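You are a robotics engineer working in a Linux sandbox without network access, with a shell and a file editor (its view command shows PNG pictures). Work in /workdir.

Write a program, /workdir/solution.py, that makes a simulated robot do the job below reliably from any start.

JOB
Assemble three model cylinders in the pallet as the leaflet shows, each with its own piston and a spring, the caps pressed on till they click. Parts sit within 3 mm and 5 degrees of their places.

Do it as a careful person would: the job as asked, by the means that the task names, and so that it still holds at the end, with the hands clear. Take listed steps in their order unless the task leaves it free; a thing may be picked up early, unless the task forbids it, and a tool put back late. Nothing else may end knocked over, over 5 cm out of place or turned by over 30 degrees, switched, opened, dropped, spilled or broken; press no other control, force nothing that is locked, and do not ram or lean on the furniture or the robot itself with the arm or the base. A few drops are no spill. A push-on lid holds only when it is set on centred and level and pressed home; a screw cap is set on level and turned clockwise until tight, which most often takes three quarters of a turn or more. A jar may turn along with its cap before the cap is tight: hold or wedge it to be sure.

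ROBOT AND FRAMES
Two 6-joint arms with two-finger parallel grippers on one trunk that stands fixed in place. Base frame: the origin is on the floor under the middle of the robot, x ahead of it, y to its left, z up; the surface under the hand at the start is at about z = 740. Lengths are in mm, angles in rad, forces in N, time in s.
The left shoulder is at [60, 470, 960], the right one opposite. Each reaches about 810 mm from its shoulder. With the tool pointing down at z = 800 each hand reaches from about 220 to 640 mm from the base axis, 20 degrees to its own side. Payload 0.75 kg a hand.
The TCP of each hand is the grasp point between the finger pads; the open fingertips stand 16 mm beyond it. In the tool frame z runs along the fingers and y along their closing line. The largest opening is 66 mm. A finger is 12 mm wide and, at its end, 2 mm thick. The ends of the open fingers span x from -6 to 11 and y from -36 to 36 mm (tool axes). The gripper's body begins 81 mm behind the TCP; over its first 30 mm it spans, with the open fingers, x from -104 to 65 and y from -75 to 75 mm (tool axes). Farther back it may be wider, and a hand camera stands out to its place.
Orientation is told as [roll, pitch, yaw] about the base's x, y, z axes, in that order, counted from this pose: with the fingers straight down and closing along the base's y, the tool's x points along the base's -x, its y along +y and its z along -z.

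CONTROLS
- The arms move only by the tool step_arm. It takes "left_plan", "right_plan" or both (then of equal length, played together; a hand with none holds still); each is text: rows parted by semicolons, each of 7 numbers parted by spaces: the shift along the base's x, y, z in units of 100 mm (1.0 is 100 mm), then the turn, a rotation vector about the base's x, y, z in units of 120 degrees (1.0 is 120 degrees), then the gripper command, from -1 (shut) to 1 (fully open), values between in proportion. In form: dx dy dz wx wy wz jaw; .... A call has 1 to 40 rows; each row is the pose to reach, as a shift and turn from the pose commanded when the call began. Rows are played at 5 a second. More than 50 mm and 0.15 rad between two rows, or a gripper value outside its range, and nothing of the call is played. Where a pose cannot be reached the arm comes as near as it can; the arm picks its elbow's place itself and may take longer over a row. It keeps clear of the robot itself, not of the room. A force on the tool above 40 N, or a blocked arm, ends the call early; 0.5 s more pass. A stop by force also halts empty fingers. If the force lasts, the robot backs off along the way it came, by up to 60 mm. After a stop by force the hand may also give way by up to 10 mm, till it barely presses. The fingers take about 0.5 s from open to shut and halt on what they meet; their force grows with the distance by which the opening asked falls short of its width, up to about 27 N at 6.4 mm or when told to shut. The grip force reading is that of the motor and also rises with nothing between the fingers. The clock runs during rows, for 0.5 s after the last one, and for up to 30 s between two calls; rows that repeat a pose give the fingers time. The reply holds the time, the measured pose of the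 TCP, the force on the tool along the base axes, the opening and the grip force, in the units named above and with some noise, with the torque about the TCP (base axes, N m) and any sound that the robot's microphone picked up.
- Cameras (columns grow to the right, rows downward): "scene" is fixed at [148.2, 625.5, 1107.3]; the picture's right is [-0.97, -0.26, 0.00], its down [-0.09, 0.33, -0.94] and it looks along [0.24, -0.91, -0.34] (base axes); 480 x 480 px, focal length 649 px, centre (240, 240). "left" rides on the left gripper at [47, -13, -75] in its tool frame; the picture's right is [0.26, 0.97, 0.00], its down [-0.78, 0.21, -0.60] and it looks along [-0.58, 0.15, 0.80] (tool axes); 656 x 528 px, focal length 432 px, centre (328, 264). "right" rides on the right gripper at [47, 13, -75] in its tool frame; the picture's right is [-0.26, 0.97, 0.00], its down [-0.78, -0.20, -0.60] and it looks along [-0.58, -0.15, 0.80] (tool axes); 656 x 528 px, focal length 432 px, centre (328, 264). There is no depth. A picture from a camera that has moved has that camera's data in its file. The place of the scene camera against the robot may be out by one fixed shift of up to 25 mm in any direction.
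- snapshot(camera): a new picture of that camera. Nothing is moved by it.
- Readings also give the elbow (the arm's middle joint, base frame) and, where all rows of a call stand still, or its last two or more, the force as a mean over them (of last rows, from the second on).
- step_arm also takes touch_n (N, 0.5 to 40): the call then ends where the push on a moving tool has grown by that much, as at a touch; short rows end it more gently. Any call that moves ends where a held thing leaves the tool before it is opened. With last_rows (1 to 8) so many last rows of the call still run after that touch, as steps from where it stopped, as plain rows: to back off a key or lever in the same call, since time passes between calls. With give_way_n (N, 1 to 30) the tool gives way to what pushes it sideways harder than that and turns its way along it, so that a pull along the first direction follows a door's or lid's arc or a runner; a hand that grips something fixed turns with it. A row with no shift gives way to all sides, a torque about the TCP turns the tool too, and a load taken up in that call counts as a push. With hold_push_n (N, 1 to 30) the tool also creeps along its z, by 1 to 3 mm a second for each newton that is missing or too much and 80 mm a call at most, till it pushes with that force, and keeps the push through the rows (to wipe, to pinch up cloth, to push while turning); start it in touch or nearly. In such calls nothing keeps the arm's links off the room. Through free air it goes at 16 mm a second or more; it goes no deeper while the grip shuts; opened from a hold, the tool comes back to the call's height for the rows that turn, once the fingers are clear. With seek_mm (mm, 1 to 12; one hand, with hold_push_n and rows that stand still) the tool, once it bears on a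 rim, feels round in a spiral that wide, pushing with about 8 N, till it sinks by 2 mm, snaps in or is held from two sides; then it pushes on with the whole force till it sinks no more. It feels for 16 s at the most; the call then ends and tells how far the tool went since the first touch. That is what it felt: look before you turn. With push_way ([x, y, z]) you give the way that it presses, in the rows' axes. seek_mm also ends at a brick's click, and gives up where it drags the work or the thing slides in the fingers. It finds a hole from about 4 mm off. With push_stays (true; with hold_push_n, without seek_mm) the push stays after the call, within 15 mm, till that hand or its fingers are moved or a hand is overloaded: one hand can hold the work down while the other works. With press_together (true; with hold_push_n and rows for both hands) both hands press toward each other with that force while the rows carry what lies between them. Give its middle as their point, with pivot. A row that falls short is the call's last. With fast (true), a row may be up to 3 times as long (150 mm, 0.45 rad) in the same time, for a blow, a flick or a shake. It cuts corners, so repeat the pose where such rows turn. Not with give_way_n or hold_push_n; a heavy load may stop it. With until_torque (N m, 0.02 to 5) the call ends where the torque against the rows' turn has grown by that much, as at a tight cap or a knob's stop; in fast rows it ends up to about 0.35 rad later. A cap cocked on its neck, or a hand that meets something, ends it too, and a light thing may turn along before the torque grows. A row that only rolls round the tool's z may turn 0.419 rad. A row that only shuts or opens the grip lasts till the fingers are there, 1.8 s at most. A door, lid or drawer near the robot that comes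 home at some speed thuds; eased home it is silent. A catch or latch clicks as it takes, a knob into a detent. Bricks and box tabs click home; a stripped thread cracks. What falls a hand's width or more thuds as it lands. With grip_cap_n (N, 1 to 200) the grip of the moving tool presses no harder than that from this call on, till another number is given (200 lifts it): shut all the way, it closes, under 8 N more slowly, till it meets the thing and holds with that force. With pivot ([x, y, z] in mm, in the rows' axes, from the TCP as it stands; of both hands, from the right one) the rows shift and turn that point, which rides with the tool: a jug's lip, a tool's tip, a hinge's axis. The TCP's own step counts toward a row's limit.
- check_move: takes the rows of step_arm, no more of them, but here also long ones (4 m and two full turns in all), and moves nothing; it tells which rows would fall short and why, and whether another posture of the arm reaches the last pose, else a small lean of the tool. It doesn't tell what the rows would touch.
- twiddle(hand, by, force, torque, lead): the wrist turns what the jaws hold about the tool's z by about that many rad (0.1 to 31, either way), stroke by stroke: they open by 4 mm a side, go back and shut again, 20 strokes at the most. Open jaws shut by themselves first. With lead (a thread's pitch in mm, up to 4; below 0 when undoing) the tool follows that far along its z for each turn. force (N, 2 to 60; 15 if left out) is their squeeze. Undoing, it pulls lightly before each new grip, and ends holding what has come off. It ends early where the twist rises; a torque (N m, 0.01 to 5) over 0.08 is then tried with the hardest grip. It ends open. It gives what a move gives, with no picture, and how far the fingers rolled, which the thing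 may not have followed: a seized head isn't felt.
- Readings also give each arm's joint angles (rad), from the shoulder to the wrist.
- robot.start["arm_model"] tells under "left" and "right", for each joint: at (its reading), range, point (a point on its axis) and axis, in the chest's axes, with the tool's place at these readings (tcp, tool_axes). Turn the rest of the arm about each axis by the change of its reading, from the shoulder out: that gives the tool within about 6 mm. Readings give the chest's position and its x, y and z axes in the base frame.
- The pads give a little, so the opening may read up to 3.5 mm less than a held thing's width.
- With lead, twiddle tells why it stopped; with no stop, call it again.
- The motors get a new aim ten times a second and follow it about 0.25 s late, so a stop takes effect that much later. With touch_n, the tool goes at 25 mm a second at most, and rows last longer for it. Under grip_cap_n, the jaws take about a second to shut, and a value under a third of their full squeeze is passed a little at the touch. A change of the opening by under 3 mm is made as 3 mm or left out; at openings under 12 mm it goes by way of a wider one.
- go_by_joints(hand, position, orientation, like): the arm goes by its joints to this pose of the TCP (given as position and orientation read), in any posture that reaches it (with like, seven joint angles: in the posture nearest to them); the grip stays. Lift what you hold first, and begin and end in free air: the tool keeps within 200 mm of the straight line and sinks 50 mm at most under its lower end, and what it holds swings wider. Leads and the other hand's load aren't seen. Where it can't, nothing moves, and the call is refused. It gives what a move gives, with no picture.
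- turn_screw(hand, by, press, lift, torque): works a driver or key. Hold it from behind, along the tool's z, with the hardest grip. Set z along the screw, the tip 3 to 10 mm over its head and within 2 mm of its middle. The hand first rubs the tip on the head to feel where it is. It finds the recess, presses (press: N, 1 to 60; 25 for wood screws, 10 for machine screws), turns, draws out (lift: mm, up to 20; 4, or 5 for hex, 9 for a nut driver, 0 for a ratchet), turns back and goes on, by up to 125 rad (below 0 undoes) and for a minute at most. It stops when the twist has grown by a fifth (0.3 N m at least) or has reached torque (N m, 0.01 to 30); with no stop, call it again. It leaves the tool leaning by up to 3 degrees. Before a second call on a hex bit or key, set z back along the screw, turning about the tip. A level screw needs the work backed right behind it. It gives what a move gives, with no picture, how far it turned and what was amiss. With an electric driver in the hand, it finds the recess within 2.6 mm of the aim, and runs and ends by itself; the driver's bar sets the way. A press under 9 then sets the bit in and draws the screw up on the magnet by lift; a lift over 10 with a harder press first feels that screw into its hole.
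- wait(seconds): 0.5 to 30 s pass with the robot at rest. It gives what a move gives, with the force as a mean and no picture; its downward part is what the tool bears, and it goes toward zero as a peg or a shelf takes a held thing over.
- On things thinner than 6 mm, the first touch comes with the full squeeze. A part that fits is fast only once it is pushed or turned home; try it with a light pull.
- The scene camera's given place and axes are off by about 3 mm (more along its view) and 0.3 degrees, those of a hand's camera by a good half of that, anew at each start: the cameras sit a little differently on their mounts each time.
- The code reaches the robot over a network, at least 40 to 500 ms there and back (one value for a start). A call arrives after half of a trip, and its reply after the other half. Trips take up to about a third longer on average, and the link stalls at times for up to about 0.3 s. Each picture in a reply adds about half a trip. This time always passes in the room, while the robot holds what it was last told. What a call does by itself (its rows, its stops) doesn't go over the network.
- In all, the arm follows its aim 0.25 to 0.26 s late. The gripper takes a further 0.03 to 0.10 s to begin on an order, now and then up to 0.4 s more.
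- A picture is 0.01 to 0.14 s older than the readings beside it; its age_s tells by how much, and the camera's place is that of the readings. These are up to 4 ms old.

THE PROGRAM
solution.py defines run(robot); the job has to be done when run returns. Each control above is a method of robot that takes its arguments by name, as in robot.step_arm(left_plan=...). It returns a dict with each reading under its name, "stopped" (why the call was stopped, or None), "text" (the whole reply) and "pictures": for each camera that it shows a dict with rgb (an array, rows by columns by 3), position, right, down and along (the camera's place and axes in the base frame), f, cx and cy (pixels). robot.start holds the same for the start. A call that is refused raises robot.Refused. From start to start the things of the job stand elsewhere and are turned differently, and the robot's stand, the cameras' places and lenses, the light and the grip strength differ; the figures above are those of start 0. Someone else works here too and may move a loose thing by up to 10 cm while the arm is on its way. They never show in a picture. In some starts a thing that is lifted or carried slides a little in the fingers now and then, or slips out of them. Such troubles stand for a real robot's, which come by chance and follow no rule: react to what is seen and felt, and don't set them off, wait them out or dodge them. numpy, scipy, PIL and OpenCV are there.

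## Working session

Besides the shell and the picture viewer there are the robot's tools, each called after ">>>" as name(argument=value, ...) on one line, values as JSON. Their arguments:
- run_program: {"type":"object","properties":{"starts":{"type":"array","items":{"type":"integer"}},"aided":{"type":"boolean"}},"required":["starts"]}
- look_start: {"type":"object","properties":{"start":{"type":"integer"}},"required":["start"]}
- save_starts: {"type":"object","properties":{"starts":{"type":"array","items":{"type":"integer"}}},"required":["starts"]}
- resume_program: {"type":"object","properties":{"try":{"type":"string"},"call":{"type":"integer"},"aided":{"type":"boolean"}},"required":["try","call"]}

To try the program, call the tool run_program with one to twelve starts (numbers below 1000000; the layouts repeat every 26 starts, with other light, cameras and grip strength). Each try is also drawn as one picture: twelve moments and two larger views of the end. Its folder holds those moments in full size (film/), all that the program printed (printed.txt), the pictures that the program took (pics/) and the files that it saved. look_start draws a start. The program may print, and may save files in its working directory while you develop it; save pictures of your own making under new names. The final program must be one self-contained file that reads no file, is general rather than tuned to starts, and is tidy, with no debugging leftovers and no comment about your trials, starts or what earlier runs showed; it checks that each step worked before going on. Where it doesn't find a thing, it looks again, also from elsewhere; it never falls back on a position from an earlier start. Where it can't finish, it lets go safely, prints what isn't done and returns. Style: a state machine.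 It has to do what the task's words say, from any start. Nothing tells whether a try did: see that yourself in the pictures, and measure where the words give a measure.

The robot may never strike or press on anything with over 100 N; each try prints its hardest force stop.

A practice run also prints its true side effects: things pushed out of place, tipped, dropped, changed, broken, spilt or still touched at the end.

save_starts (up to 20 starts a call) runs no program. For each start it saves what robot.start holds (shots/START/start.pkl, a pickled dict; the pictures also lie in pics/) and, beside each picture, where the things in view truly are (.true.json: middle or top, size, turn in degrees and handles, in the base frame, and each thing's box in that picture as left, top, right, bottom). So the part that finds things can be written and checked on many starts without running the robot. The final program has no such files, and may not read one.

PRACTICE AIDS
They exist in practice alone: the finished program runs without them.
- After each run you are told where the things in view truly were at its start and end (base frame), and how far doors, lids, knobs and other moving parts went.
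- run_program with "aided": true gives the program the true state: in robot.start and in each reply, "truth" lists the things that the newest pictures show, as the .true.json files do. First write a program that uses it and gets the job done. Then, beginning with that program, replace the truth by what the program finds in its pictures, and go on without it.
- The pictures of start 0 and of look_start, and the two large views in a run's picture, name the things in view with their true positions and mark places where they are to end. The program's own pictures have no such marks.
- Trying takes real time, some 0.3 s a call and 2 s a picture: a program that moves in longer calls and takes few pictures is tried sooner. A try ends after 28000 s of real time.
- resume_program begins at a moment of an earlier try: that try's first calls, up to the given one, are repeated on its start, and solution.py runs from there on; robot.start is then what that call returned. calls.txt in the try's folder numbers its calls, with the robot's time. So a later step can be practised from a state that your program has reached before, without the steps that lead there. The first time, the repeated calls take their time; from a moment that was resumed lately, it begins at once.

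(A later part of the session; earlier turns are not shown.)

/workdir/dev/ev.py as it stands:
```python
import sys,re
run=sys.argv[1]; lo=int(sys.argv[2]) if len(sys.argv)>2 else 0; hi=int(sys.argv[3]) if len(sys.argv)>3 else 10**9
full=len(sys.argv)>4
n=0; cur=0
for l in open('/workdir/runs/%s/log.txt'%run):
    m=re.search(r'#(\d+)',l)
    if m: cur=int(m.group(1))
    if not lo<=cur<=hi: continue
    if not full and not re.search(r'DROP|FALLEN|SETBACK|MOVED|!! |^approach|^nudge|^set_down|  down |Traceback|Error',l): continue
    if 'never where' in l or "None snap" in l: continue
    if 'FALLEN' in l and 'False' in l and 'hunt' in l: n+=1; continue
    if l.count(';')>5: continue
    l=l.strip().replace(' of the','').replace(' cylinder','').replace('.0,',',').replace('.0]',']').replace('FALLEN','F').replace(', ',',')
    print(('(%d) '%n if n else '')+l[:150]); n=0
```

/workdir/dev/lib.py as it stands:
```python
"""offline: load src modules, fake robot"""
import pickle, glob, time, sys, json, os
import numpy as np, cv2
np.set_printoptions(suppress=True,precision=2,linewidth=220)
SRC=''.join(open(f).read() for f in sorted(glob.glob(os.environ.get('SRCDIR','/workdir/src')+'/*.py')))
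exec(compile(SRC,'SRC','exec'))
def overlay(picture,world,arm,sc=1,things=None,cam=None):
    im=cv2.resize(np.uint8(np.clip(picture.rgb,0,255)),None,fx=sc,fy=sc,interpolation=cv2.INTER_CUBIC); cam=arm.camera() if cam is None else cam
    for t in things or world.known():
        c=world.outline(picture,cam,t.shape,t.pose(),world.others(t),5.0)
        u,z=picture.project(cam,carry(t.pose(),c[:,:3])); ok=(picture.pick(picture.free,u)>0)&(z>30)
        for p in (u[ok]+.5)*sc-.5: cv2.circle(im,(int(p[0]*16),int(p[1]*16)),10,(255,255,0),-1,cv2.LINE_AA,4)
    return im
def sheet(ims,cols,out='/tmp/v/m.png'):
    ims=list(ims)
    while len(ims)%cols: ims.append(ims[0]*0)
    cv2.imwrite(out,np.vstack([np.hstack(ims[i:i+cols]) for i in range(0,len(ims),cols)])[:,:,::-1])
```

>>> run_program(starts=[25,42,46,127,230,333,436,539], aided=true)

```text
start 25: the program ran to its end; ended at 1463 s after 397 calls; force stops 0; side effects: none; picture: runs/022_start25/film.png
truly, at the start (base frame, mm): wide-bore body middle [405.0, 50.0, 757.0], turned 90.0 degrees; wide piston middle [333.0, 86.0, 754.0], turned -30.0 degrees; return spring middle [355.0, -428.0, 751.0], turned -64.0 degrees; narrow-bore body middle [405.0, 160.0, 757.0], turned 90.0 degrees; narrow piston middle [338.0, 50.0, 754.0], turned 90.0 degrees; return spring middle [338.0, -330.0, 751.0], turned 90.0 degrees; wide-bore body middle [405.0, 105.0, 757.0], turned 90.0 degrees; wide piston middle [338.0, 160.0, 754.0], turned 90.0 degrees; return spring middle [338.0, -385.0, 751.0], turned 90.0 degrees; cylinder cap middle [405.0, -385.0, 759.0], turned 90.0 degrees; cylinder cap middle [405.0, -440.0, 759.0], turned 90.0 degrees; cylinder cap middle [405.0, -330.0, 759.0], turned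 90.0 degrees; blue parts tray middle [373.0, 105.0, 746.0], turned -90.0 degrees; assembly pallet middle [378.0, -140.0, 752.0], turned -90.0 degrees; upper coils middle [338.0, -330.0, 759.0], slid to 0.0 (shut 0.0, open 8.0); upper coils middle [338.0, -385.0, 759.0], slid to 0.0 (shut 0.0, open 8.0)
truly, at the end (base frame, mm): wide-bore body middle [378.0, -76.0, 767.0], turned 84.0 degrees; wide piston middle [378.0, -205.0, 766.0], turned -56.0 degrees; narrow-bore body middle [378.0, -140.0, 767.0], turned 1.0 degrees; narrow piston middle [377.0, -140.0, 766.0], turned 76.0 degrees; wide-bore body middle [378.0, -204.0, 767.0], turned 54.0 degrees; wide piston middle [378.0, -76.0, 766.0], turned 80.0 degrees; cylinder cap middle [378.0, -140.0, 781.0], turned 137.0 degrees; cylinder cap middle [405.0, -440.0, 759.0], turned 90.0 degrees; cylinder cap middle [378.0, -76.0, 781.0], turned 103.0 degrees; green parts tray middle [373.0, -385.0, 749.0], turned -90.0 degrees; blue t-shirt middle [502.0, -669.0, 780.0], its own corners (two of the hem, then the upper outer ends) [[546.0, -728.0, 745.0], [498.0, -692.0, 745.0], [509.0, -570.0, 745.0], [585.0, -708.0, 745.0]], the middle of its top edge [495.0, -644.0, 801.0], 17% lying open; shirt basket middle [500.0, -665.0, 765.0], turned -90.0 degrees; assembly pallet middle [378.0, -140.0, 752.0], turned -90.0 degrees; blue parts tray middle [373.0, 105.0, 746.0], turned -90.0 degrees; leaflet middle [640.0, -188.0, 873.0], turned -82.0 degrees
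truly, parts that move: upper coils slides from 0 (shut) to 8 (open) mm: 0 at the start, 0 to 2.5 on the way, 2.5 at the end
Not done: the piston of the silver cylinder is not fitted (it is nowhere to be seen).
Not done: the spring of the silver cylinder is not fitted (an earlier step is not done).
Not done: the cap of the silver cylinder is not fitted (an earlier step is not done).
calls 398 t 1462 cpu 373 {'SETBACK': 3, 'MOVED': 2, 'FALLEN': 39, 'set_down': 1}

start 42: the program ran to its end; ended at 1168 s after 367 calls; force stops 0; side effects: none; picture: runs/022_start42/film.png
truly, at the start (base frame, mm): wide-bore body middle [405.0, 50.0, 757.0], turned 90.0 degrees; wide piston middle [338.0, 105.0, 754.0], turned 90.0 degrees; return spring middle [358.0, -425.0, 751.0], turned 114.0 degrees; narrow-bore body middle [405.0, 160.0, 757.0], turned 90.0 degrees; narrow piston middle [338.0, 50.0, 754.0], turned 90.0 degrees; wide-bore body middle [405.0, 105.0, 757.0], turned 90.0 degrees; wide piston middle [338.0, 160.0, 754.0], turned 90.0 degrees; return spring middle [360.0, -383.0, 751.0], turned 177.0 degrees; cylinder cap middle [405.0, -385.0, 759.0], turned 90.0 degrees; cylinder cap middle [405.0, -440.0, 759.0], turned 90.0 degrees; cylinder cap middle [405.0, -330.0, 759.0], turned 90.0 degrees; blue parts tray middle [373.0, 105.0, 746.0], turned -90.0 degrees; leaflet middle [581.0, -167.0, 873.0], turned -93.0 degrees; upper coils middle [360.0, -383.0, 759.0], slid to 0.0 (shut 0.0, open 8.0); assembly pallet middle [378.0, -140.0, 752.0], turned -90.0 degrees; green parts tray middle [373.0, -385.0, 749.0], turned -90.0 degrees
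truly, at the end (base frame, mm): wide-bore body middle [378.0, -76.0, 767.0], turned 80.0 degrees; wide piston middle [378.0, -204.0, 766.0], turned 73.0 degrees; narrow-bore body middle [378.0, -140.0, 767.0], turned 4.0 degrees; narrow piston middle [379.0, -140.0, 766.0], turned 77.0 degrees; wide-bore body middle [378.0, -204.0, 767.0], turned 55.0 degrees; wide piston middle [377.0, -76.0, 766.0], turned 65.0 degrees; cylinder cap middle [378.0, -140.0, 781.0], turned 137.0 degrees; cylinder cap middle [378.0, -204.0, 781.0], turned 125.0 degrees; cylinder cap middle [378.0, -76.0, 781.0], turned 104.0 degrees; green parts tray middle [372.0, -385.0, 749.0], turned -90.0 degrees; blue t-shirt middle [502.0, -669.0, 780.0], its own corners (two of the hem, then the upper outer ends) [[546.0, -728.0, 745.0], [498.0, -692.0, 745.0], [509.0, -570.0, 745.0], [585.0, -708.0, 745.0]], the middle of its top edge [495.0, -644.0, 801.0], 17% lying open; shirt basket middle [500.0, -665.0, 765.0], turned -90.0 degrees; assembly pallet middle [378.0, -140.0, 752.0], turned -90.0 degrees; leaflet middle [581.0, -167.0, 873.0], turned -93.0 degrees; blue parts tray middle [373.0, 105.0, 746.0], turned -90.0 degrees
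truly, parts that move: upper coils slides from 0 (shut) to 8 (open) mm: 0 at the start, 0 to 2.5 on the way, 0.1 at the end
All three cylinders are assembled.
calls 368 t 1168 cpu 124 {'SETBACK': 3, 'MOVED': 0, 'FALLEN': 4, 'set_down': 1}

start 46: the program ran to its end; ended at 1054 s after 337 calls; force stops 0; side effects: none; picture: runs/022_start46/film.png
truly, at the start (base frame, mm): wide-bore body middle [455.0, 150.0, 757.0], turned 90.0 degrees; wide piston middle [388.0, 205.0, 754.0], turned 90.0 degrees; return spring middle [388.0, -340.0, 751.0], turned 90.0 degrees; narrow-bore body middle [455.0, 260.0, 757.0], turned 90.0 degrees; narrow piston middle [406.0, 173.0, 754.0], turned 9.0 degrees; return spring middle [388.0, -230.0, 751.0], turned 90.0 degrees; wide-bore body middle [455.0, 205.0, 757.0], turned 90.0 degrees; wide piston middle [394.0, 251.0, 754.0], turned -136.0 degrees; return spring middle [383.0, -299.0, 751.0], turned 178.0 degrees; cylinder cap middle [455.0, -285.0, 759.0], turned 90.0 degrees; cylinder cap middle [455.0, -340.0, 759.0], turned 90.0 degrees; cylinder cap middle [455.0, -230.0, 759.0], turned 90.0 degrees; assembly pallet middle [428.0, -40.0, 752.0], turned -90.0 degrees; upper coils middle [388.0, -230.0, 759.0], slid to 0.0 (shut 0.0, open 8.0); upper coils middle [383.0, -299.0, 759.0], slid to 0.0 (shut 0.0, open 8.0); green parts tray middle [423.0, -285.0, 749.0], turned -90.0 degrees
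truly, at the end (base frame, mm): wide-bore body middle [428.0, 24.0, 767.0], turned 80.0 degrees; narrow-bore body middle [429.0, -40.0, 767.0], turned 58.0 degrees; narrow piston middle [428.0, -40.0, 766.0], turned -14.0 degrees; wide-bore body middle [428.0, -104.0, 767.0], turned 82.0 degrees; wide piston middle [428.0, 24.0, 766.0], turned -155.0 degrees; cylinder cap middle [428.0, -104.0, 781.0], turned 95.0 degrees; cylinder cap middle [428.0, 24.0, 781.0], turned 128.0 degrees; cylinder cap middle [429.0, -40.0, 781.0], turned 109.0 degrees; green parts tray middle [420.0, -287.0, 749.0], turned -89.0 degrees; shirt basket middle [550.0, 495.0, 765.0], turned -90.0 degrees; blue t-shirt middle [552.0, -569.0, 780.0], its own corners (two of the hem, then the upper outer ends) [[596.0, -628.0, 745.0], [548.0, -592.0, 745.0], [559.0, -470.0, 745.0], [635.0, -608.0, 745.0]], the middle of its top edge [545.0, -544.0, 801.0], 17% lying open; shirt basket middle [550.0, -565.0, 765.0], turned -90.0 degrees; blue parts tray middle [423.0, 205.0, 746.0], turned -90.0 degrees; assembly pallet middle [428.0, -40.0, 752.0], turned -90.0 degrees
truly, parts that move: upper coils slides from 0 (shut) to 8 (open) mm: 0 at the start, 0 to 2.5 on the way, 2.4 at the end
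All three cylinders are assembled.
calls 338 t 1054 cpu 104 {'SETBACK': 1, 'MOVED': 0, 'FALLEN': 0, 'set_down': 0}

start 127: the program ran to its end; ended at 1348 s after 372 calls; force stops 0; side effects: none; picture: runs/022_start127/film.png
truly, at the start (base frame, mm): wide-bore body middle [416.0, 151.0, 757.0], turned 92.0 degrees; wide piston middle [347.0, 204.0, 754.0], turned 92.0 degrees; return spring middle [338.0, -340.0, 751.0], turned 90.0 degrees; narrow-bore body middle [412.0, 261.0, 757.0], turned 92.0 degrees; narrow piston middle [349.0, 149.0, 754.0], turned 92.0 degrees; return spring middle [338.0, -230.0, 751.0], turned 90.0 degrees; wide-bore body middle [414.0, 206.0, 757.0], turned 92.0 degrees; wide piston middle [345.0, 259.0, 754.0], turned 92.0 degrees; return spring middle [338.0, -285.0, 751.0], turned 90.0 degrees; cylinder cap middle [405.0, -285.0, 759.0], turned 90.0 degrees; cylinder cap middle [405.0, -340.0, 759.0], turned 90.0 degrees; cylinder cap middle [405.0, -230.0, 759.0], turned 90.0 degrees; upper coils middle [338.0, -230.0, 759.0], slid to 0.0 (shut 0.0, open 8.0); assembly pallet middle [378.0, -40.0, 752.0], turned -90.0 degrees; upper coils middle [338.0, -285.0, 759.0], slid to 0.0 (shut 0.0, open 8.0); green parts tray middle [373.0, -285.0, 749.0], turned -90.0 degrees
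truly, at the end (base frame, mm): wide-bore body middle [378.0, 24.0, 767.0], turned 85.0 degrees; narrow-bore body middle [378.0, -40.0, 767.0], turned 62.0 degrees; wide-bore body middle [378.0, -104.0, 767.0], turned 85.0 degrees; wide piston middle [379.0, -104.0, 766.0], turned 84.0 degrees; cylinder cap middle [378.0, -104.0, 781.0], turned 111.0 degrees; cylinder cap middle [378.0, -40.0, 781.0], turned 122.0 degrees; cylinder cap middle [378.0, 24.0, 781.0], turned 112.0 degrees; green parts tray middle [372.0, -285.0, 749.0], turned -90.0 degrees; shirt basket middle [500.0, 495.0, 765.0], turned -90.0 degrees; blue t-shirt middle [502.0, -569.0, 780.0], its own corners (two of the hem, then the upper outer ends) [[547.0, -628.0, 745.0], [498.0, -592.0, 745.0], [509.0, -470.0, 745.0], [585.0, -608.0, 745.0]], the middle of its top edge [495.0, -544.0, 801.0], 17% lying open; shirt basket middle [500.0, -565.0, 765.0], turned -90.0 degrees; blue parts tray middle [382.0, 205.0, 746.0], turned -88.0 degrees; assembly pallet middle [378.0, -40.0, 752.0], turned -90.0 degrees; leaflet middle [615.0, -89.0, 873.0], turned -88.0 degrees; folded blue t-shirt middle [753.0, -533.0, 771.0], turned -89.0 degrees
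truly, parts that move: upper coils slides from 0 (shut) to 8 (open) mm: 0 at the start, 0 to 2.5 on the way, 2.4 at the end
All three cylinders are assembled.
calls 373 t 1348 cpu 187 {'SETBACK': 3, 'MOVED': 0, 'FALLEN': 4, 'set_down': 1}

start 230: the program ran to its end; ended at 1247 s after 383 calls; force stops 0; side effects: none; picture: runs/022_start230/film.png
truly, at the start (base frame, mm): wide-bore body middle [405.0, 50.0, 757.0], turned 90.0 degrees; wide piston middle [338.0, 105.0, 754.0], turned 90.0 degrees; return spring middle [357.0, -421.0, 751.0], turned -59.0 degrees; narrow-bore body middle [405.0, 160.0, 757.0], turned 90.0 degrees; narrow piston middle [338.0, 50.0, 754.0], turned 90.0 degrees; return spring middle [338.0, -330.0, 751.0], turned 90.0 degrees; wide-bore body middle [405.0, 105.0, 757.0], turned 90.0 degrees; wide piston middle [338.0, 160.0, 754.0], turned 90.0 degrees; return spring middle [346.0, -367.0, 751.0], turned -113.0 degrees; cylinder cap middle [405.0, -385.0, 759.0], turned 90.0 degrees; cylinder cap middle [405.0, -440.0, 759.0], turned 90.0 degrees; cylinder cap middle [405.0, -330.0, 759.0], turned 90.0 degrees; assembly pallet middle [378.0, -140.0, 752.0], turned -90.0 degrees; upper coils middle [338.0, -330.0, 759.0], slid to 0.0 (shut 0.0, open 8.0); upper coils middle [346.0, -367.0, 759.0], slid to 0.0 (shut 0.0, open 8.0); blue parts tray middle [373.0, 105.0, 746.0], turned -90.0 degrees
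truly, at the end (base frame, mm): wide-bore body middle [378.0, -76.0, 767.0], turned 83.0 degrees; wide piston middle [377.0, -204.0, 766.0], turned 73.0 degrees; narrow-bore body middle [378.0, -140.0, 767.0], turned 1.0 degrees; narrow piston middle [378.0, -140.0, 766.0], turned 76.0 degrees; wide-bore body middle [378.0, -204.0, 767.0], turned 54.0 degrees; wide piston middle [378.0, -77.0, 766.0], turned 85.0 degrees; cylinder cap middle [378.0, -140.0, 781.0], turned 139.0 degrees; cylinder cap middle [378.0, -204.0, 781.0], turned 124.0 degrees; cylinder cap middle [378.0, -76.0, 781.0], turned 104.0 degrees; green parts tray middle [372.0, -385.0, 749.0], turned -90.0 degrees; shirt basket middle [500.0, 395.0, 765.0], turned -90.0 degrees; blue t-shirt middle [502.0, -669.0, 780.0], its own corners (two of the hem, then the upper outer ends) [[546.0, -728.0, 745.0], [498.0, -692.0, 745.0], [509.0, -570.0, 745.0], [585.0, -708.0, 745.0]], the middle of its top edge [495.0, -644.0, 801.0], 17% lying open; shirt basket middle [500.0, -665.0, 765.0], turned -90.0 degrees; assembly pallet middle [378.0, -140.0, 752.0], turned -90.0 degrees; blue parts tray middle [373.0, 105.0, 746.0], turned -90.0 degrees; leaflet middle [636.0, -167.0, 873.0], turned -101.0 degrees
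truly, parts that move: upper coils slides from 0 (shut) to 8 (open) mm: 0 at the start, 0 to 2.5 on the way, 2.4 at the end
All three cylinders are assembled.
calls 384 t 1247 cpu 147 {'SETBACK': 5, 'MOVED': 3, 'FALLEN': 3, 'set_down': 1}

start 333: the program ran to its end; ended at 2433 s after 543 calls; force stops 0; side effects: none; picture: runs/022_start333/film.png
truly, at the start (base frame, mm): wide-bore body middle [407.0, 48.0, 757.0], turned 92.0 degrees; wide piston middle [338.0, 101.0, 754.0], turned 92.0 degrees; return spring middle [338.0, -440.0, 751.0], turned 90.0 degrees; narrow-bore body middle [404.0, 158.0, 757.0], turned 92.0 degrees; narrow piston middle [364.0, 52.0, 754.0], turned -116.0 degrees; return spring middle [334.0, -355.0, 751.0], turned 2.0 degrees; wide-bore body middle [405.0, 103.0, 757.0], turned 92.0 degrees; wide piston middle [332.0, 140.0, 754.0], turned -103.0 degrees; return spring middle [338.0, -385.0, 751.0], turned 90.0 degrees; cylinder cap middle [405.0, -385.0, 759.0], turned 90.0 degrees; cylinder cap middle [405.0, -440.0, 759.0], turned 90.0 degrees; cylinder cap middle [405.0, -330.0, 759.0], turned 90.0 degrees; blue parts tray middle [373.0, 102.0, 746.0], turned -88.0 degrees; assembly pallet middle [378.0, -140.0, 752.0], turned -90.0 degrees; upper coils middle [334.0, -355.0, 759.0], slid to 0.0 (shut 0.0, open 8.0); upper coils middle [338.0, -385.0, 759.0], slid to 0.0 (shut 0.0, open 8.0)
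truly, at the end (base frame, mm): wide-bore body middle [378.0, -77.0, 767.0], turned 84.0 degrees; wide piston middle [378.0, -204.0, 766.0], turned 76.0 degrees; narrow-bore body middle [378.0, -141.0, 767.0], turned 5.0 degrees; narrow piston middle [379.0, -141.0, 766.0], turned -136.0 degrees; wide-bore body middle [378.0, -204.0, 767.0], turned -21.0 degrees; wide piston middle [378.0, -77.0, 766.0], turned -111.0 degrees; return spring middle [338.0, -385.0, 751.0], turned 90.0 degrees; cylinder cap middle [378.0, -77.0, 781.0], turned 142.0 degrees; cylinder cap middle [378.0, -204.0, 781.0], turned 126.0 degrees; cylinder cap middle [405.0, -330.0, 759.0], turned 90.0 degrees; upper coils middle [338.0, -385.0, 759.0], slid to 0.0 (shut 0.0, open 8.0); green parts tray middle [373.0, -385.0, 749.0], turned -90.0 degrees; shirt basket middle [500.0, 395.0, 765.0], turned -90.0 degrees; blue t-shirt middle [502.0, -669.0, 780.0], its own corners (two of the hem, then the upper outer ends) [[546.0, -728.0, 745.0], [498.0, -692.0, 745.0], [509.0, -570.0, 745.0], [585.0, -708.0, 745.0]], the middle of its top edge [495.0, -644.0, 801.0], 17% lying open; shirt basket middle [500.0, -665.0, 765.0], turned -90.0 degrees; assembly pallet middle [378.0, -140.0, 752.0], turned -90.0 degrees
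truly, parts that move: upper coils slides from 0 (shut) to 8 (open) mm: 0 at the start, 0 to 2.5 on the way, 0 at the end
Not done: the piston of the black cylinder is not fitted (it is nowhere to be seen).
Not done: the spring of the black cylinder is not fitted (an earlier step is not done).
Not done: the cap of the black cylinder is not fitted (an earlier step is not done).
calls 544 t 2433 cpu 885 {'SETBACK': 8, 'MOVED': 2, 'FALLEN': 75, 'set_down': 3}

start 436: the program ran to its end; ended at 1104 s after 355 calls; force stops 0; side effects: none; picture: runs/022_start436/film.png
truly, at the start (base frame, mm): wide-bore body middle [455.0, 150.0, 757.0], turned 90.0 degrees; wide piston middle [388.0, 205.0, 754.0], turned 90.0 degrees; return spring middle [388.0, -340.0, 751.0], turned 90.0 degrees; narrow-bore body middle [455.0, 260.0, 757.0], turned 90.0 degrees; narrow piston middle [406.0, 173.0, 754.0], turned 9.0 degrees; return spring middle [388.0, -230.0, 751.0], turned 90.0 degrees; wide-bore body middle [455.0, 205.0, 757.0], turned 90.0 degrees; wide piston middle [394.0, 251.0, 754.0], turned -136.0 degrees; return spring middle [383.0, -299.0, 751.0], turned 178.0 degrees; cylinder cap middle [455.0, -285.0, 759.0], turned 90.0 degrees; cylinder cap middle [455.0, -340.0, 759.0], turned 90.0 degrees; cylinder cap middle [455.0, -230.0, 759.0], turned 90.0 degrees; blue parts tray middle [423.0, 205.0, 746.0], turned -90.0 degrees; assembly pallet middle [428.0, -40.0, 752.0], turned -90.0 degrees; upper coils middle [388.0, -230.0, 759.0], slid to 0.0 (shut 0.0, open 8.0); upper coils middle [383.0, -299.0, 759.0], slid to 0.0 (shut 0.0, open 8.0)
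truly, at the end (base frame, mm): wide-bore body middle [427.0, 24.0, 767.0], turned 76.0 degrees; narrow-bore body middle [428.0, -40.0, 767.0], turned 61.0 degrees; return spring middle [428.0, -103.0, 765.0], turned 99.0 degrees; wide-bore body middle [427.0, -104.0, 767.0], turned 95.0 degrees; wide piston middle [428.0, -104.0, 766.0], turned 169.0 degrees; cylinder cap middle [427.0, -104.0, 781.0], turned 95.0 degrees; cylinder cap middle [427.0, 24.0, 781.0], turned 125.0 degrees; cylinder cap middle [428.0, -40.0, 781.0], turned 108.0 degrees; green parts tray middle [421.0, -286.0, 749.0], turned -90.0 degrees; orange t-shirt middle [552.0, 491.0, 780.0], its own corners (two of the hem, then the upper outer ends) [[596.0, 432.0, 745.0], [548.0, 468.0, 745.0], [559.0, 590.0, 745.0], [635.0, 452.0, 745.0]], the middle of its top edge [545.0, 516.0, 801.0], 17% lying open; shirt basket middle [550.0, 495.0, 765.0], turned -90.0 degrees; blue t-shirt middle [552.0, -569.0, 780.0], its own corners (two of the hem, then the upper outer ends) [[596.0, -628.0, 745.0], [548.0, -592.0, 745.0], [559.0, -470.0, 745.0], [635.0, -608.0, 745.0]], the middle of its top edge [545.0, -544.0, 801.0], 17% lying open; shirt basket middle [550.0, -565.0, 765.0], turned -90.0 degrees; blue parts tray middle [423.0, 205.0, 746.0], turned -90.0 degrees; upper coils middle [428.0, -103.0, 771.0], slid to 2.4 (shut 0.0, open 8.0); assembly pallet middle [428.0, -40.0, 752.0], turned -90.0 degrees
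truly, parts that move: upper coils slides from 0 (shut) to 8 (open) mm: 0 at the start, 0 to 2.5 on the way, 2.4 at the end
   !! #60 stopped in row 5 (left hand): the held thing left the tool; the commanded pose is now the measured one None
   !! #121 stopped in row 10 (left hand): the held thing left the tool; the commanded pose is now the measured one None
   !! #140 stopped in row 25 (left hand): the held thing left the tool; the commanded pose is now the measured one None
All three cylinders are assembled.
calls 356 t 1104 cpu 131 {'SETBACK': 6, 'MOVED': 0, 'FALLEN': 4, 'set_down': 1}

start 539: the program ran to its end; ended at 1368 s after 392 calls; force stops 0; side effects: none; picture: runs/022_start539/film.png
truly, at the start (base frame, mm): wide-bore body middle [405.0, 100.0, 757.0], turned 90.0 degrees; wide piston middle [360.0, 159.0, 754.0], turned -71.0 degrees; return spring middle [351.0, -380.0, 751.0], turned 123.0 degrees; narrow-bore body middle [405.0, 210.0, 757.0], turned 90.0 degrees; narrow piston middle [338.0, 100.0, 754.0], turned 90.0 degrees; return spring middle [357.0, -296.0, 751.0], turned -128.0 degrees; wide-bore body middle [405.0, 155.0, 757.0], turned 90.0 degrees; wide piston middle [338.0, 210.0, 754.0], turned 90.0 degrees; return spring middle [338.0, -335.0, 751.0], turned 90.0 degrees; cylinder cap middle [405.0, -335.0, 759.0], turned 90.0 degrees; cylinder cap middle [405.0, -390.0, 759.0], turned 90.0 degrees; cylinder cap middle [405.0, -280.0, 759.0], turned 90.0 degrees; blue parts tray middle [373.0, 155.0, 746.0], turned -90.0 degrees; assembly pallet middle [378.0, -90.0, 752.0], turned -90.0 degrees; upper coils middle [357.0, -296.0, 759.0], slid to 0.0 (shut 0.0, open 8.0); upper coils middle [338.0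, -335.0, 759.0], slid to 0.0 (shut 0.0, open 8.0)
truly, at the end (base frame, mm): wide-bore body middle [377.0, -26.0, 767.0], turned 79.0 degrees; wide piston middle [378.0, -26.0, 766.0], turned -83.0 degrees; return spring middle [378.0, -90.0, 765.0], turned 156.0 degrees; narrow-bore body middle [378.0, -91.0, 767.0], turned 71.0 degrees; return spring middle [377.0, -156.0, 765.0], turned 155.0 degrees; wide-bore body middle [377.0, -154.0, 767.0], turned -15.0 degrees; wide piston middle [378.0, -154.0, 766.0], turned -11.0 degrees; return spring middle [377.0, -26.0, 765.0], turned 120.0 degrees; cylinder cap middle [377.0, -154.0, 781.0], turned 98.0 degrees; cylinder cap middle [378.0, -91.0, 781.0], turned 127.0 degrees; cylinder cap middle [377.0, -26.0, 781.0], turned 101.0 degrees; green parts tray middle [371.0, -336.0, 749.0], turned -90.0 degrees; blue t-shirt middle [502.0, -619.0, 780.0], its own corners (two of the hem, then the upper outer ends) [[546.0, -678.0, 745.0], [498.0, -642.0, 745.0], [509.0, -520.0, 745.0], [585.0, -658.0, 745.0]], the middle of its top edge [495.0, -594.0, 801.0], 17% lying open; shirt basket middle [500.0, -615.0, 765.0], turned -90.0 degrees; upper coils middle [377.0, -156.0, 771.0], slid to 2.4 (shut 0.0, open 8.0); blue parts tray middle [373.0, 155.0, 746.0], turned -90.0 degrees
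truly, parts that move: upper coils slides from 0 (shut) to 8 (open) mm: 0 at the start, 0 to 2.5 on the way, 2.4 at the end
All three cylinders are assembled.
calls 393 t 1368 cpu 114 {'SETBACK': 2, 'MOVED': 2, 'FALLEN': 0, 'set_down': 4}
```

```bash
cd /workdir; for s in 25 333 42 127 230 436 539 46; do echo "== $s"; python3 dev/ev.py 022_start$s | cut -c1-150 | grep -v "aside None\|^down" | head -32; done
```

```text
== 25
SETBACK #64 insert silver body: it would not go in
approach #77 t=287 left lean 10 open 52 aside 2 sl0
set_down #89 t=335
MOVED #166 verify piston silver 0.34->0.46 d[ -1.7  -0.5  18.1   8.2 -11.1] off[-1.8 -0.6 20. ] sl13.8
MOVED #168 verify piston silver 0.43->0.55 d[ -1.3   0.2  21.4  -7.3 -10.6] off[-1.6 -0.  23.3] sl12.8
SETBACK #168 verify piston silver: it would not sit in its place
== 333
F #46 approach 6s ([418,103,765],91) [([405,103,757],0)]
SETBACK #46 approach silver body: it is out fingers' reach
approach #46 t=174 left lean 55 open 52 aside 1 sl91
F #49 approach 7s ([413,107,758],0) [([405,103,757],0)]
F #54 hunt 23s ([411,107,758],0) [([405,103,757],0)]
F #56 examine 16s ([411,107,758],0) [([405,103,757],0)]
F #59 approach 8s ([416,103,765],90) [([405,103,757],0)]
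SETBACK #59 approach silver body: it is out fingers' reach
approach #59 t=284 left lean 55 open 52 aside 1 sl90
F #62 approach 8s ([411,106,758],0) [([405,103,757],0)]
MOVED #71 lift silver body 0.02->0.50 d[-5.3  0.1  2.4  0.8  0. ]
set_down #71 t=357
F #82 examine 17s ([307,235,753],0) [([306,230,752],0)]
approach #82 t=390 left lean 10 open 52 aside 2 sl0
set_down #92 t=442
approach #123 t=549 left lean 10 open 52 aside 2 sl0
set_down #135 t=596
MOVED #191 verify piston black 0.67->0.81 d[ 1.2  0.2 -4.2 -2.2  0.6] off[ 1.3 -0.  -2.2] sl2.3
SETBACK #191 verify piston black: it would not sit in its place
nudge #191 t=786
(1) F #195 hunt 6s ([376,-138,781],2) [([377,-141,766],0)]
F #197 examine 16s ([379,-146,784],6) [([377,-141,766],0)]
(1) F #213 hunt 6s ([375,-138,781],10) [([379,-141,766],0)]
F #215 examine 14s ([381,-146,782],7) [([379,-141,766],0)]
F #217 approach 6s ([378,-144,784],5) [([379,-141,766],0)]
F #228 hunt 12s ([516,-279,749],85) []
F #230 examine 8s False []
F #232 examine 10s False []
F #234 examine 8s False []
F #236 hunt 6s ([375,-138,782],6) [([379,-141,766],0)]
F #238 examine 16s False []
F #240 examine 15s ([375,-136,783],2) [([379,-141,766],0)]
== 42
approach #70 t=246 left lean 10 open 52 aside 2 sl0
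set_down #80 t=280
SETBACK #132 insert piston black: it would not go in
SETBACK #139 insert piston black: it would not go in
F #173 approach 0s False []
F #175 hunt 5s ([397,139,754],0) [([402,137,754],0)]
F #177 examine 5s ([399,138,755],0) [([402,137,754],0)]
F #179 approach 4s ([397,139,754],0) [([402,137,754],0)]
== 127
F #30 hunt 12s ([396,157,758],0) [([386,155,757],0)]
F #32 examine 14s ([396,157,758],0) [([386,155,757],0)]
SETBACK #63 put_aside silver body: it would not stay straight in the fingers
set_down #63 t=251
F #79 hunt 23s ([293,360,753],0) [([283,358,752],0)]
F #81 examine 20s ([293,360,753],0) [([283,358,752],0)]
== 230
F #24 approach 6s ([417,37,757],0) [([405,50,757],0)]
F #30 hunt 12s ([417,44,758],0) [([405,50,757],0)]
F #32 examine 14s ([416,48,758],0) [([405,50,757],0)]
approach #78 t=307 left lean 10 open 52 aside 2 sl0
set_down #88 t=341
MOVED #162 align piston silver 0.54->0.65 d[ 4.2  0.2 -1.9 -0.1 12.1] off[-5.3 -2.8 26.6] sl12.3
SETBACK #162 align piston silver: it could not be lined up
MOVED #164 bring piston silver 0.41->0.61 d[ -4.7  -0.5   2.4   1.3 -16.5] off[ 5.7  0.7 47.5] sl16.4
SETBACK #172 insert piston silver: it would not go in
MOVED #176 align piston silver 0.54->0.68 d[-0.4 -0.3  4.  -1.3  9.4] off[ 0.9  1.1 22.1] sl9.1
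SETBACK #176 align piston silver: it could not be lined up
SETBACK #208 insert piston red: it would not go in
== 436
SETBACK #59 bring silver body: the pallet is not to be seen
!! #60 stopped in row 5 (left hand): the held thing left the tool; the commanded pose is now the measured one None
SETBACK #61 recover silver body: the hand was stopped again and again
!! #121 stopped in row 10 (left hand): the held thing left the tool; the commanded pose is now the measured one None
SETBACK #123 recover piston red: the hand was stopped again and again
F #126 hunt 7s ([367,139,752],110) [([366,137,752],110)]
F #128 examine 7s ([367,139,752],111) [([366,137,752],110)]
approach #128 t=421 left lean -65 open 20 aside 1 sl111
set_down #139 t=469
!! #140 stopped in row 25 (left hand): the held thing left the tool; the commanded pose is now the measured one None
SETBACK #142 recover piston red: the hand was stopped again and again
F #145 hunt 6s ([252,307,750],0) [([254,306,749],0)]
F #147 examine 5s ([252,308,750],0) [([254,306,749],0)]
== 539
approach #48 t=188 left lean 10 open 52 aside 2 sl0
set_down #59 t=233
approach #162 t=618 left lean 10 open 20 aside 2 sl0
set_down #172 t=656
MOVED #212 lift spring silver 0.55->0.77 d[ -3.6  -1.2  -1.9   3.8 -19.3] off[ -19.  -141.1   16.6] sl18.8
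SETBACK #212 put_aside spring silver: it would not stay straight in the fingers
set_down #212 t=793
MOVED #214 set_down spring silver 0.51->0.73 d[ 0.3 -0.1  1.6 -2.6 13.6]
SETBACK #336 insert cap silver: it would not go in
== 46
SETBACK #114 insert piston black: it would not go in
```

```bash
cd /workdir && python3 dev/ev.py 022_start25 150 175 full | cut -c1-170; echo; python3 dev/ev.py 022_start333 0 50 full | cut -c1-170; python3 dev/show.py 022_start25 4 28 330 160 160r 166 166r 168 168r
```

```text
lift #152 t=553
look #154 r n1 gap 6.6 part s0.67 a0.59 host s-1.00 a-1.00 d[-1.  -0.4  0.   0.3  0.3] off[-43.4 292.8  15.1] sl0.5
same 0.67 0.71
bring #154 t=555
look #156 r n4 gap 6.6 part s0.63 a0.63 host s0.55 a0.76 d[ 0.1  0.  -0.   0.  -0.4] off[-1.4  0.7 46.9] sl0.4
same 0.62 0.66
align #156 t=563
look #159 r n3 gap 6.6 part s0.57 a0.61 host s0.56 a0.71 d[ 0.   0.  -0.1 -0.3 -0. ] off[-0.2  1.1 26.5] sl0.2
same 0.56 0.63
insert #159 t=572
glide #160 err [0.9 1.2 3.5] F1  off[ 1.1  1.3 19.3] sl0.5
ease #161 err [-0.4  0.5  1.6] F1  off[-2.4 -1.  17.9] sl0.4
ease #162 err [ 0.2 -0.9  1. ] F0  off[ 0.2 -0.9 15.5] sl0.1
release #162 t=588
verify #165 t=593
look #166 r n4 gap 65.5 part s0.36 a0.54 host s0.71 a0.71 d[-0.1 -0.2 -0.1  0.  -0. ] off[-0.1 -0.2  1.9] sl0.0
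MOVED #166 verify piston silver 0.34->0.46 d[ -1.7  -0.5  18.1   8.2 -11.1] off[-1.8 -0.6 20. ] sl13.8
look #168 r n4 gap 65.5 part s0.45 a0.48 host s0.63 a0.69 d[-0.1 -0.2  0.  -0.  -0. ] off[-0.2 -0.3  2. ] sl0.1
MOVED #168 verify piston silver 0.43->0.55 d[ -1.3   0.2  21.4  -7.3 -10.6] off[-1.6 -0.  23.3] sl12.8
SETBACK #168 verify piston silver: it would not sit in its place
plan #168 t=597 piston silver
approach #168 t=597 right lean 10 open 20 aside None sl13
look #170 r n8 gap 65.5 part s0.33 a0.43 host s0.71 a0.77 d[-0.3  0.1 -0.1 -0.1 -0. ]
pick #170 t=600
look #173 r n6 gap 19.9 part s0.28 a-1.00 host s0.56 a0.77 d[-0.  0.  0. -0.  0.]
miss #173 t=609
hunt #173 t=609
look #175 r n8 gap 65.8
(1) hunt #175 t=613

survey #0 t=0
look #3 l n0 gap 65.9
look #6 l n1 gap 65.9
look #8 l n7 gap 65.9
look #11 r n0 gap 65.9
look #14 r n1 gap 65.9
look #16 r n7 gap 65.9
find_pallet #16 t=66
look #18 r n3 gap 65.9
look #20 r n6 gap 65.9
choose #20 t=77
plan #20 t=77 red body
approach #20 t=77 left lean 15 open 52 aside None sl0
look #23 l n4 gap 65.9 part s0.70 a0.82 host s-1.00 a-1.00 d[-1.   1.5 -0.  -0.   0. ]
pick #23 t=89
look #26 l n3 gap 51.9 part s0.84 a0.75 host s-1.00 a-1.00 d[ 0.2  0.  -0.  -0.   0. ]
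ease #27 err [-0.2 -1.9  1.9] F2
lift #30 t=123
look #32 l n3 gap 38.6 part s0.78 a0.69 host s-1.00 a-1.00 d[0.5 0.  0.4 0.3 0.4] off[ 26.3 127.1  26.8] sl0.8
same 0.81 0.82
bring #32 t=125
look #34 l n2 gap 38.6 part s0.78 a0.70 host s0.41 a0.90 d[-0.1 -0.   0.1  0.1 -0. ] off[ 1.6 -4.3 56.4] sl0.5
same 0.79 0.76
align #34 t=132
look #37 l n2 gap 38.6 part s0.77 a0.72 host s0.44 a0.86 d[-0.  -0.   0.1  0.  -0.1] off[ 0.2 -0.5 29.6] sl0.2
same 0.77 0.77
insert #37 t=141
glide #38 err [-0.1 -0.5  2.6] F3  off[-0.2 -0.6 21.6] sl0.3
ease #39 err [ 0.6 -0.4  4. ] F0  off[ 0.6 -0.4 17.5] sl0.0
release #39 t=152
verify #42 t=157
look #43 l n5 gap 65.5 part s0.84 a0.75 host s0.75 a0.85 d[ 0.   0.2 -0.1 -0.1  0.1] off[ 0.   0.2 14.9] sl0.2
same 0.85 0.85
choose #43 t=157
plan #43 t=157 silver body
approach #43 t=157 right lean 24 open 52 aside None sl0
look #46 r n1 gap 65.9 part s0.39 a-1.00 host s-1.00 a-1.00 d[ 0.1  0.  -0.  -0.   0. ]
F #46 approach 6s ([418,103,765],91) [([405,103,757],0)]
SETBACK #46 approach silver body: it is out fingers' reach
plan #46 t=174 silver body
approach #46 t=174 left lean 55 open 52 aside 1 sl91
look #49 l n4 gap 65.5 part s0.30 a0.16 host s-1.00 a-1.00 d[-1.1 -2.6  0.7  0.2 -0.3]
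F #49 approach 7s ([413,107,758],0) [([405,103,757],0)]
pick #49 t=197Traceback (most recent call last):
  File "/workdir/dev/show.py", line 28, in <module>
    r=Run(sys.argv[1]); sheet([r.crop(int(a.rstrip('r')),float(sys.argv[3]),int(sys.argv[4]),a.endswith('r'),gamma=.8) for a in sys.argv[5:]],int(sys.argv[2]))
                               ~~~~~~^^^^^^^^^^^^^^^^^^^^^^^^^^^^^^^^^^^^^^^^^^^^^^^^^^^^^^^^^^^^^^^^^^^^^^^^^^^^^^^^^
  File "/workdir/dev/show.py", line 18, in crop
    k,b,pic=s.setup(i); cam=k['cam']; N={t.name:t for t in b.things}
            ~~~~~~~^^^
  File "/workdir/dev/show.py", line 13, in setup
    k=s.looks[i]; b=Bench(); pic=Picture(s.shot(i)); pic.hide_fingers(k['mount'],k['gap'])
      ~~~~~~~^^^
KeyError: 160
```

```bash
cd /workdir && python3 dev/show.py 022_start25 4 28 330 159 166 168 173 159r 166r 168r 173r
```

```text
(no output)
```

View /tmp/v/m.png

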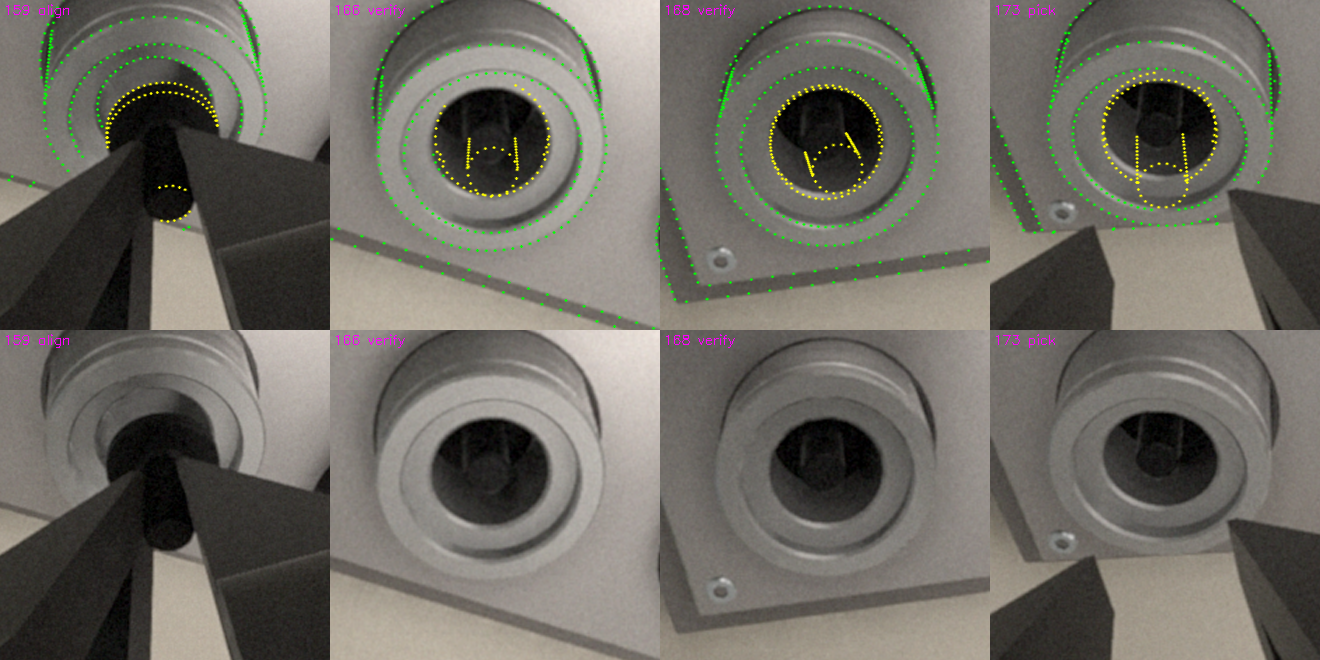

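```bash
cd /workdir && cat dev/t31.py dev/t29.py | head -80; python3 dev/show.py 022_start333 4 60 330 46 49 54 191 46r 49r 54r 191r
```

```text
from t24 import *
import collections
res=collections.defaultdict(list)
for name in ('010_start5','012_start10','012_start14','012_start2/','012_start21','015_start1','017_start6'):
    r=Run(name.rstrip('/')) if not name.endswith('/') else Run('012_start2')
    for i,k in sorted(r.looks.items()):
        if k['state']!='verify' or k['part'] not in k['poses']: continue
        k,b,pic=r.setup(i); N={x.name:x for x in b.things}; part=N[k['part']]; kind=part.shape.kind; col=[c for c in COLOURS if c in k['part']][0]
        host=N[col+' body']; cam=k['cam']
        if kind!='body' and abs((part.place()-host.place())[2]-HANDLING[kind].home)>4: continue
        res[kind+' true'].append(b.refine(pic,cam,part,part.pose(),0.6)[1])
        nxt={'body':'piston','piston':'spring','spring':'cap'}.get(kind)
        if nxt:
            p=N['%s of the %s cylinder'%(nxt,col)]; b.put(p,frame(host.place()+UP*(24 if nxt=='cap' else HANDLING[nxt].home)),RESTING)
            res[nxt+' empty'].append(b.refine(pic,cam,p,p.pose(),1.5)[1])
for k,v in sorted(res.items()): print(k,np.sort(v).round(2))
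"""offline planning from saved states"""
from show import *
src=open('/workdir/dev/hook.py').read(); exec(src[src.index('def freeze'):src.index('STATES =')])
class R: pass
def load(name,i=None):
    r=Run(name); rob=R(); rob.start=r.L[0][2]; job=Job(rob); S=pickle.load(open(r.dir+'/saves.pkl','rb')); return r,job,S
if __name__=='__main__':
  for name in ('012_start10','012_start14','012_start21','010_start5'):
    r,job,S=load(name); print(name); log=open(r.dir+'/log.txt').read().split('\n')
    for l in log:
        if l.startswith('approach'):
            i=int(l.split()[1][1:]); thaw(job,S[i]); job.setbacks=0; t0=time.time()
            if 556<i and name=='012_start10': break
            job.plan(); job.find_grip(.5); g=job.gripping(job.spin,job.lean)[0]; txt=''
            if job.takers:
                job.bench.put(job.part,job.arm.pose()@np.linalg.inv(g)@job.part.pose(),HELD,job.arm); p=job.setting_down()@job.part.local; txt=p[:3,3].round(),round(slant(p))
            new='%s lean %.0f'%(job.arm.side,np.degrees(job.lean)); old=' '.join(l.split()[3:])
            if not old.startswith(new) or job.takers or 'None' not in old: print('  ',job.part.name,'|',old,'|',new,txt,'%.1fs'%(time.time()-t0))
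```

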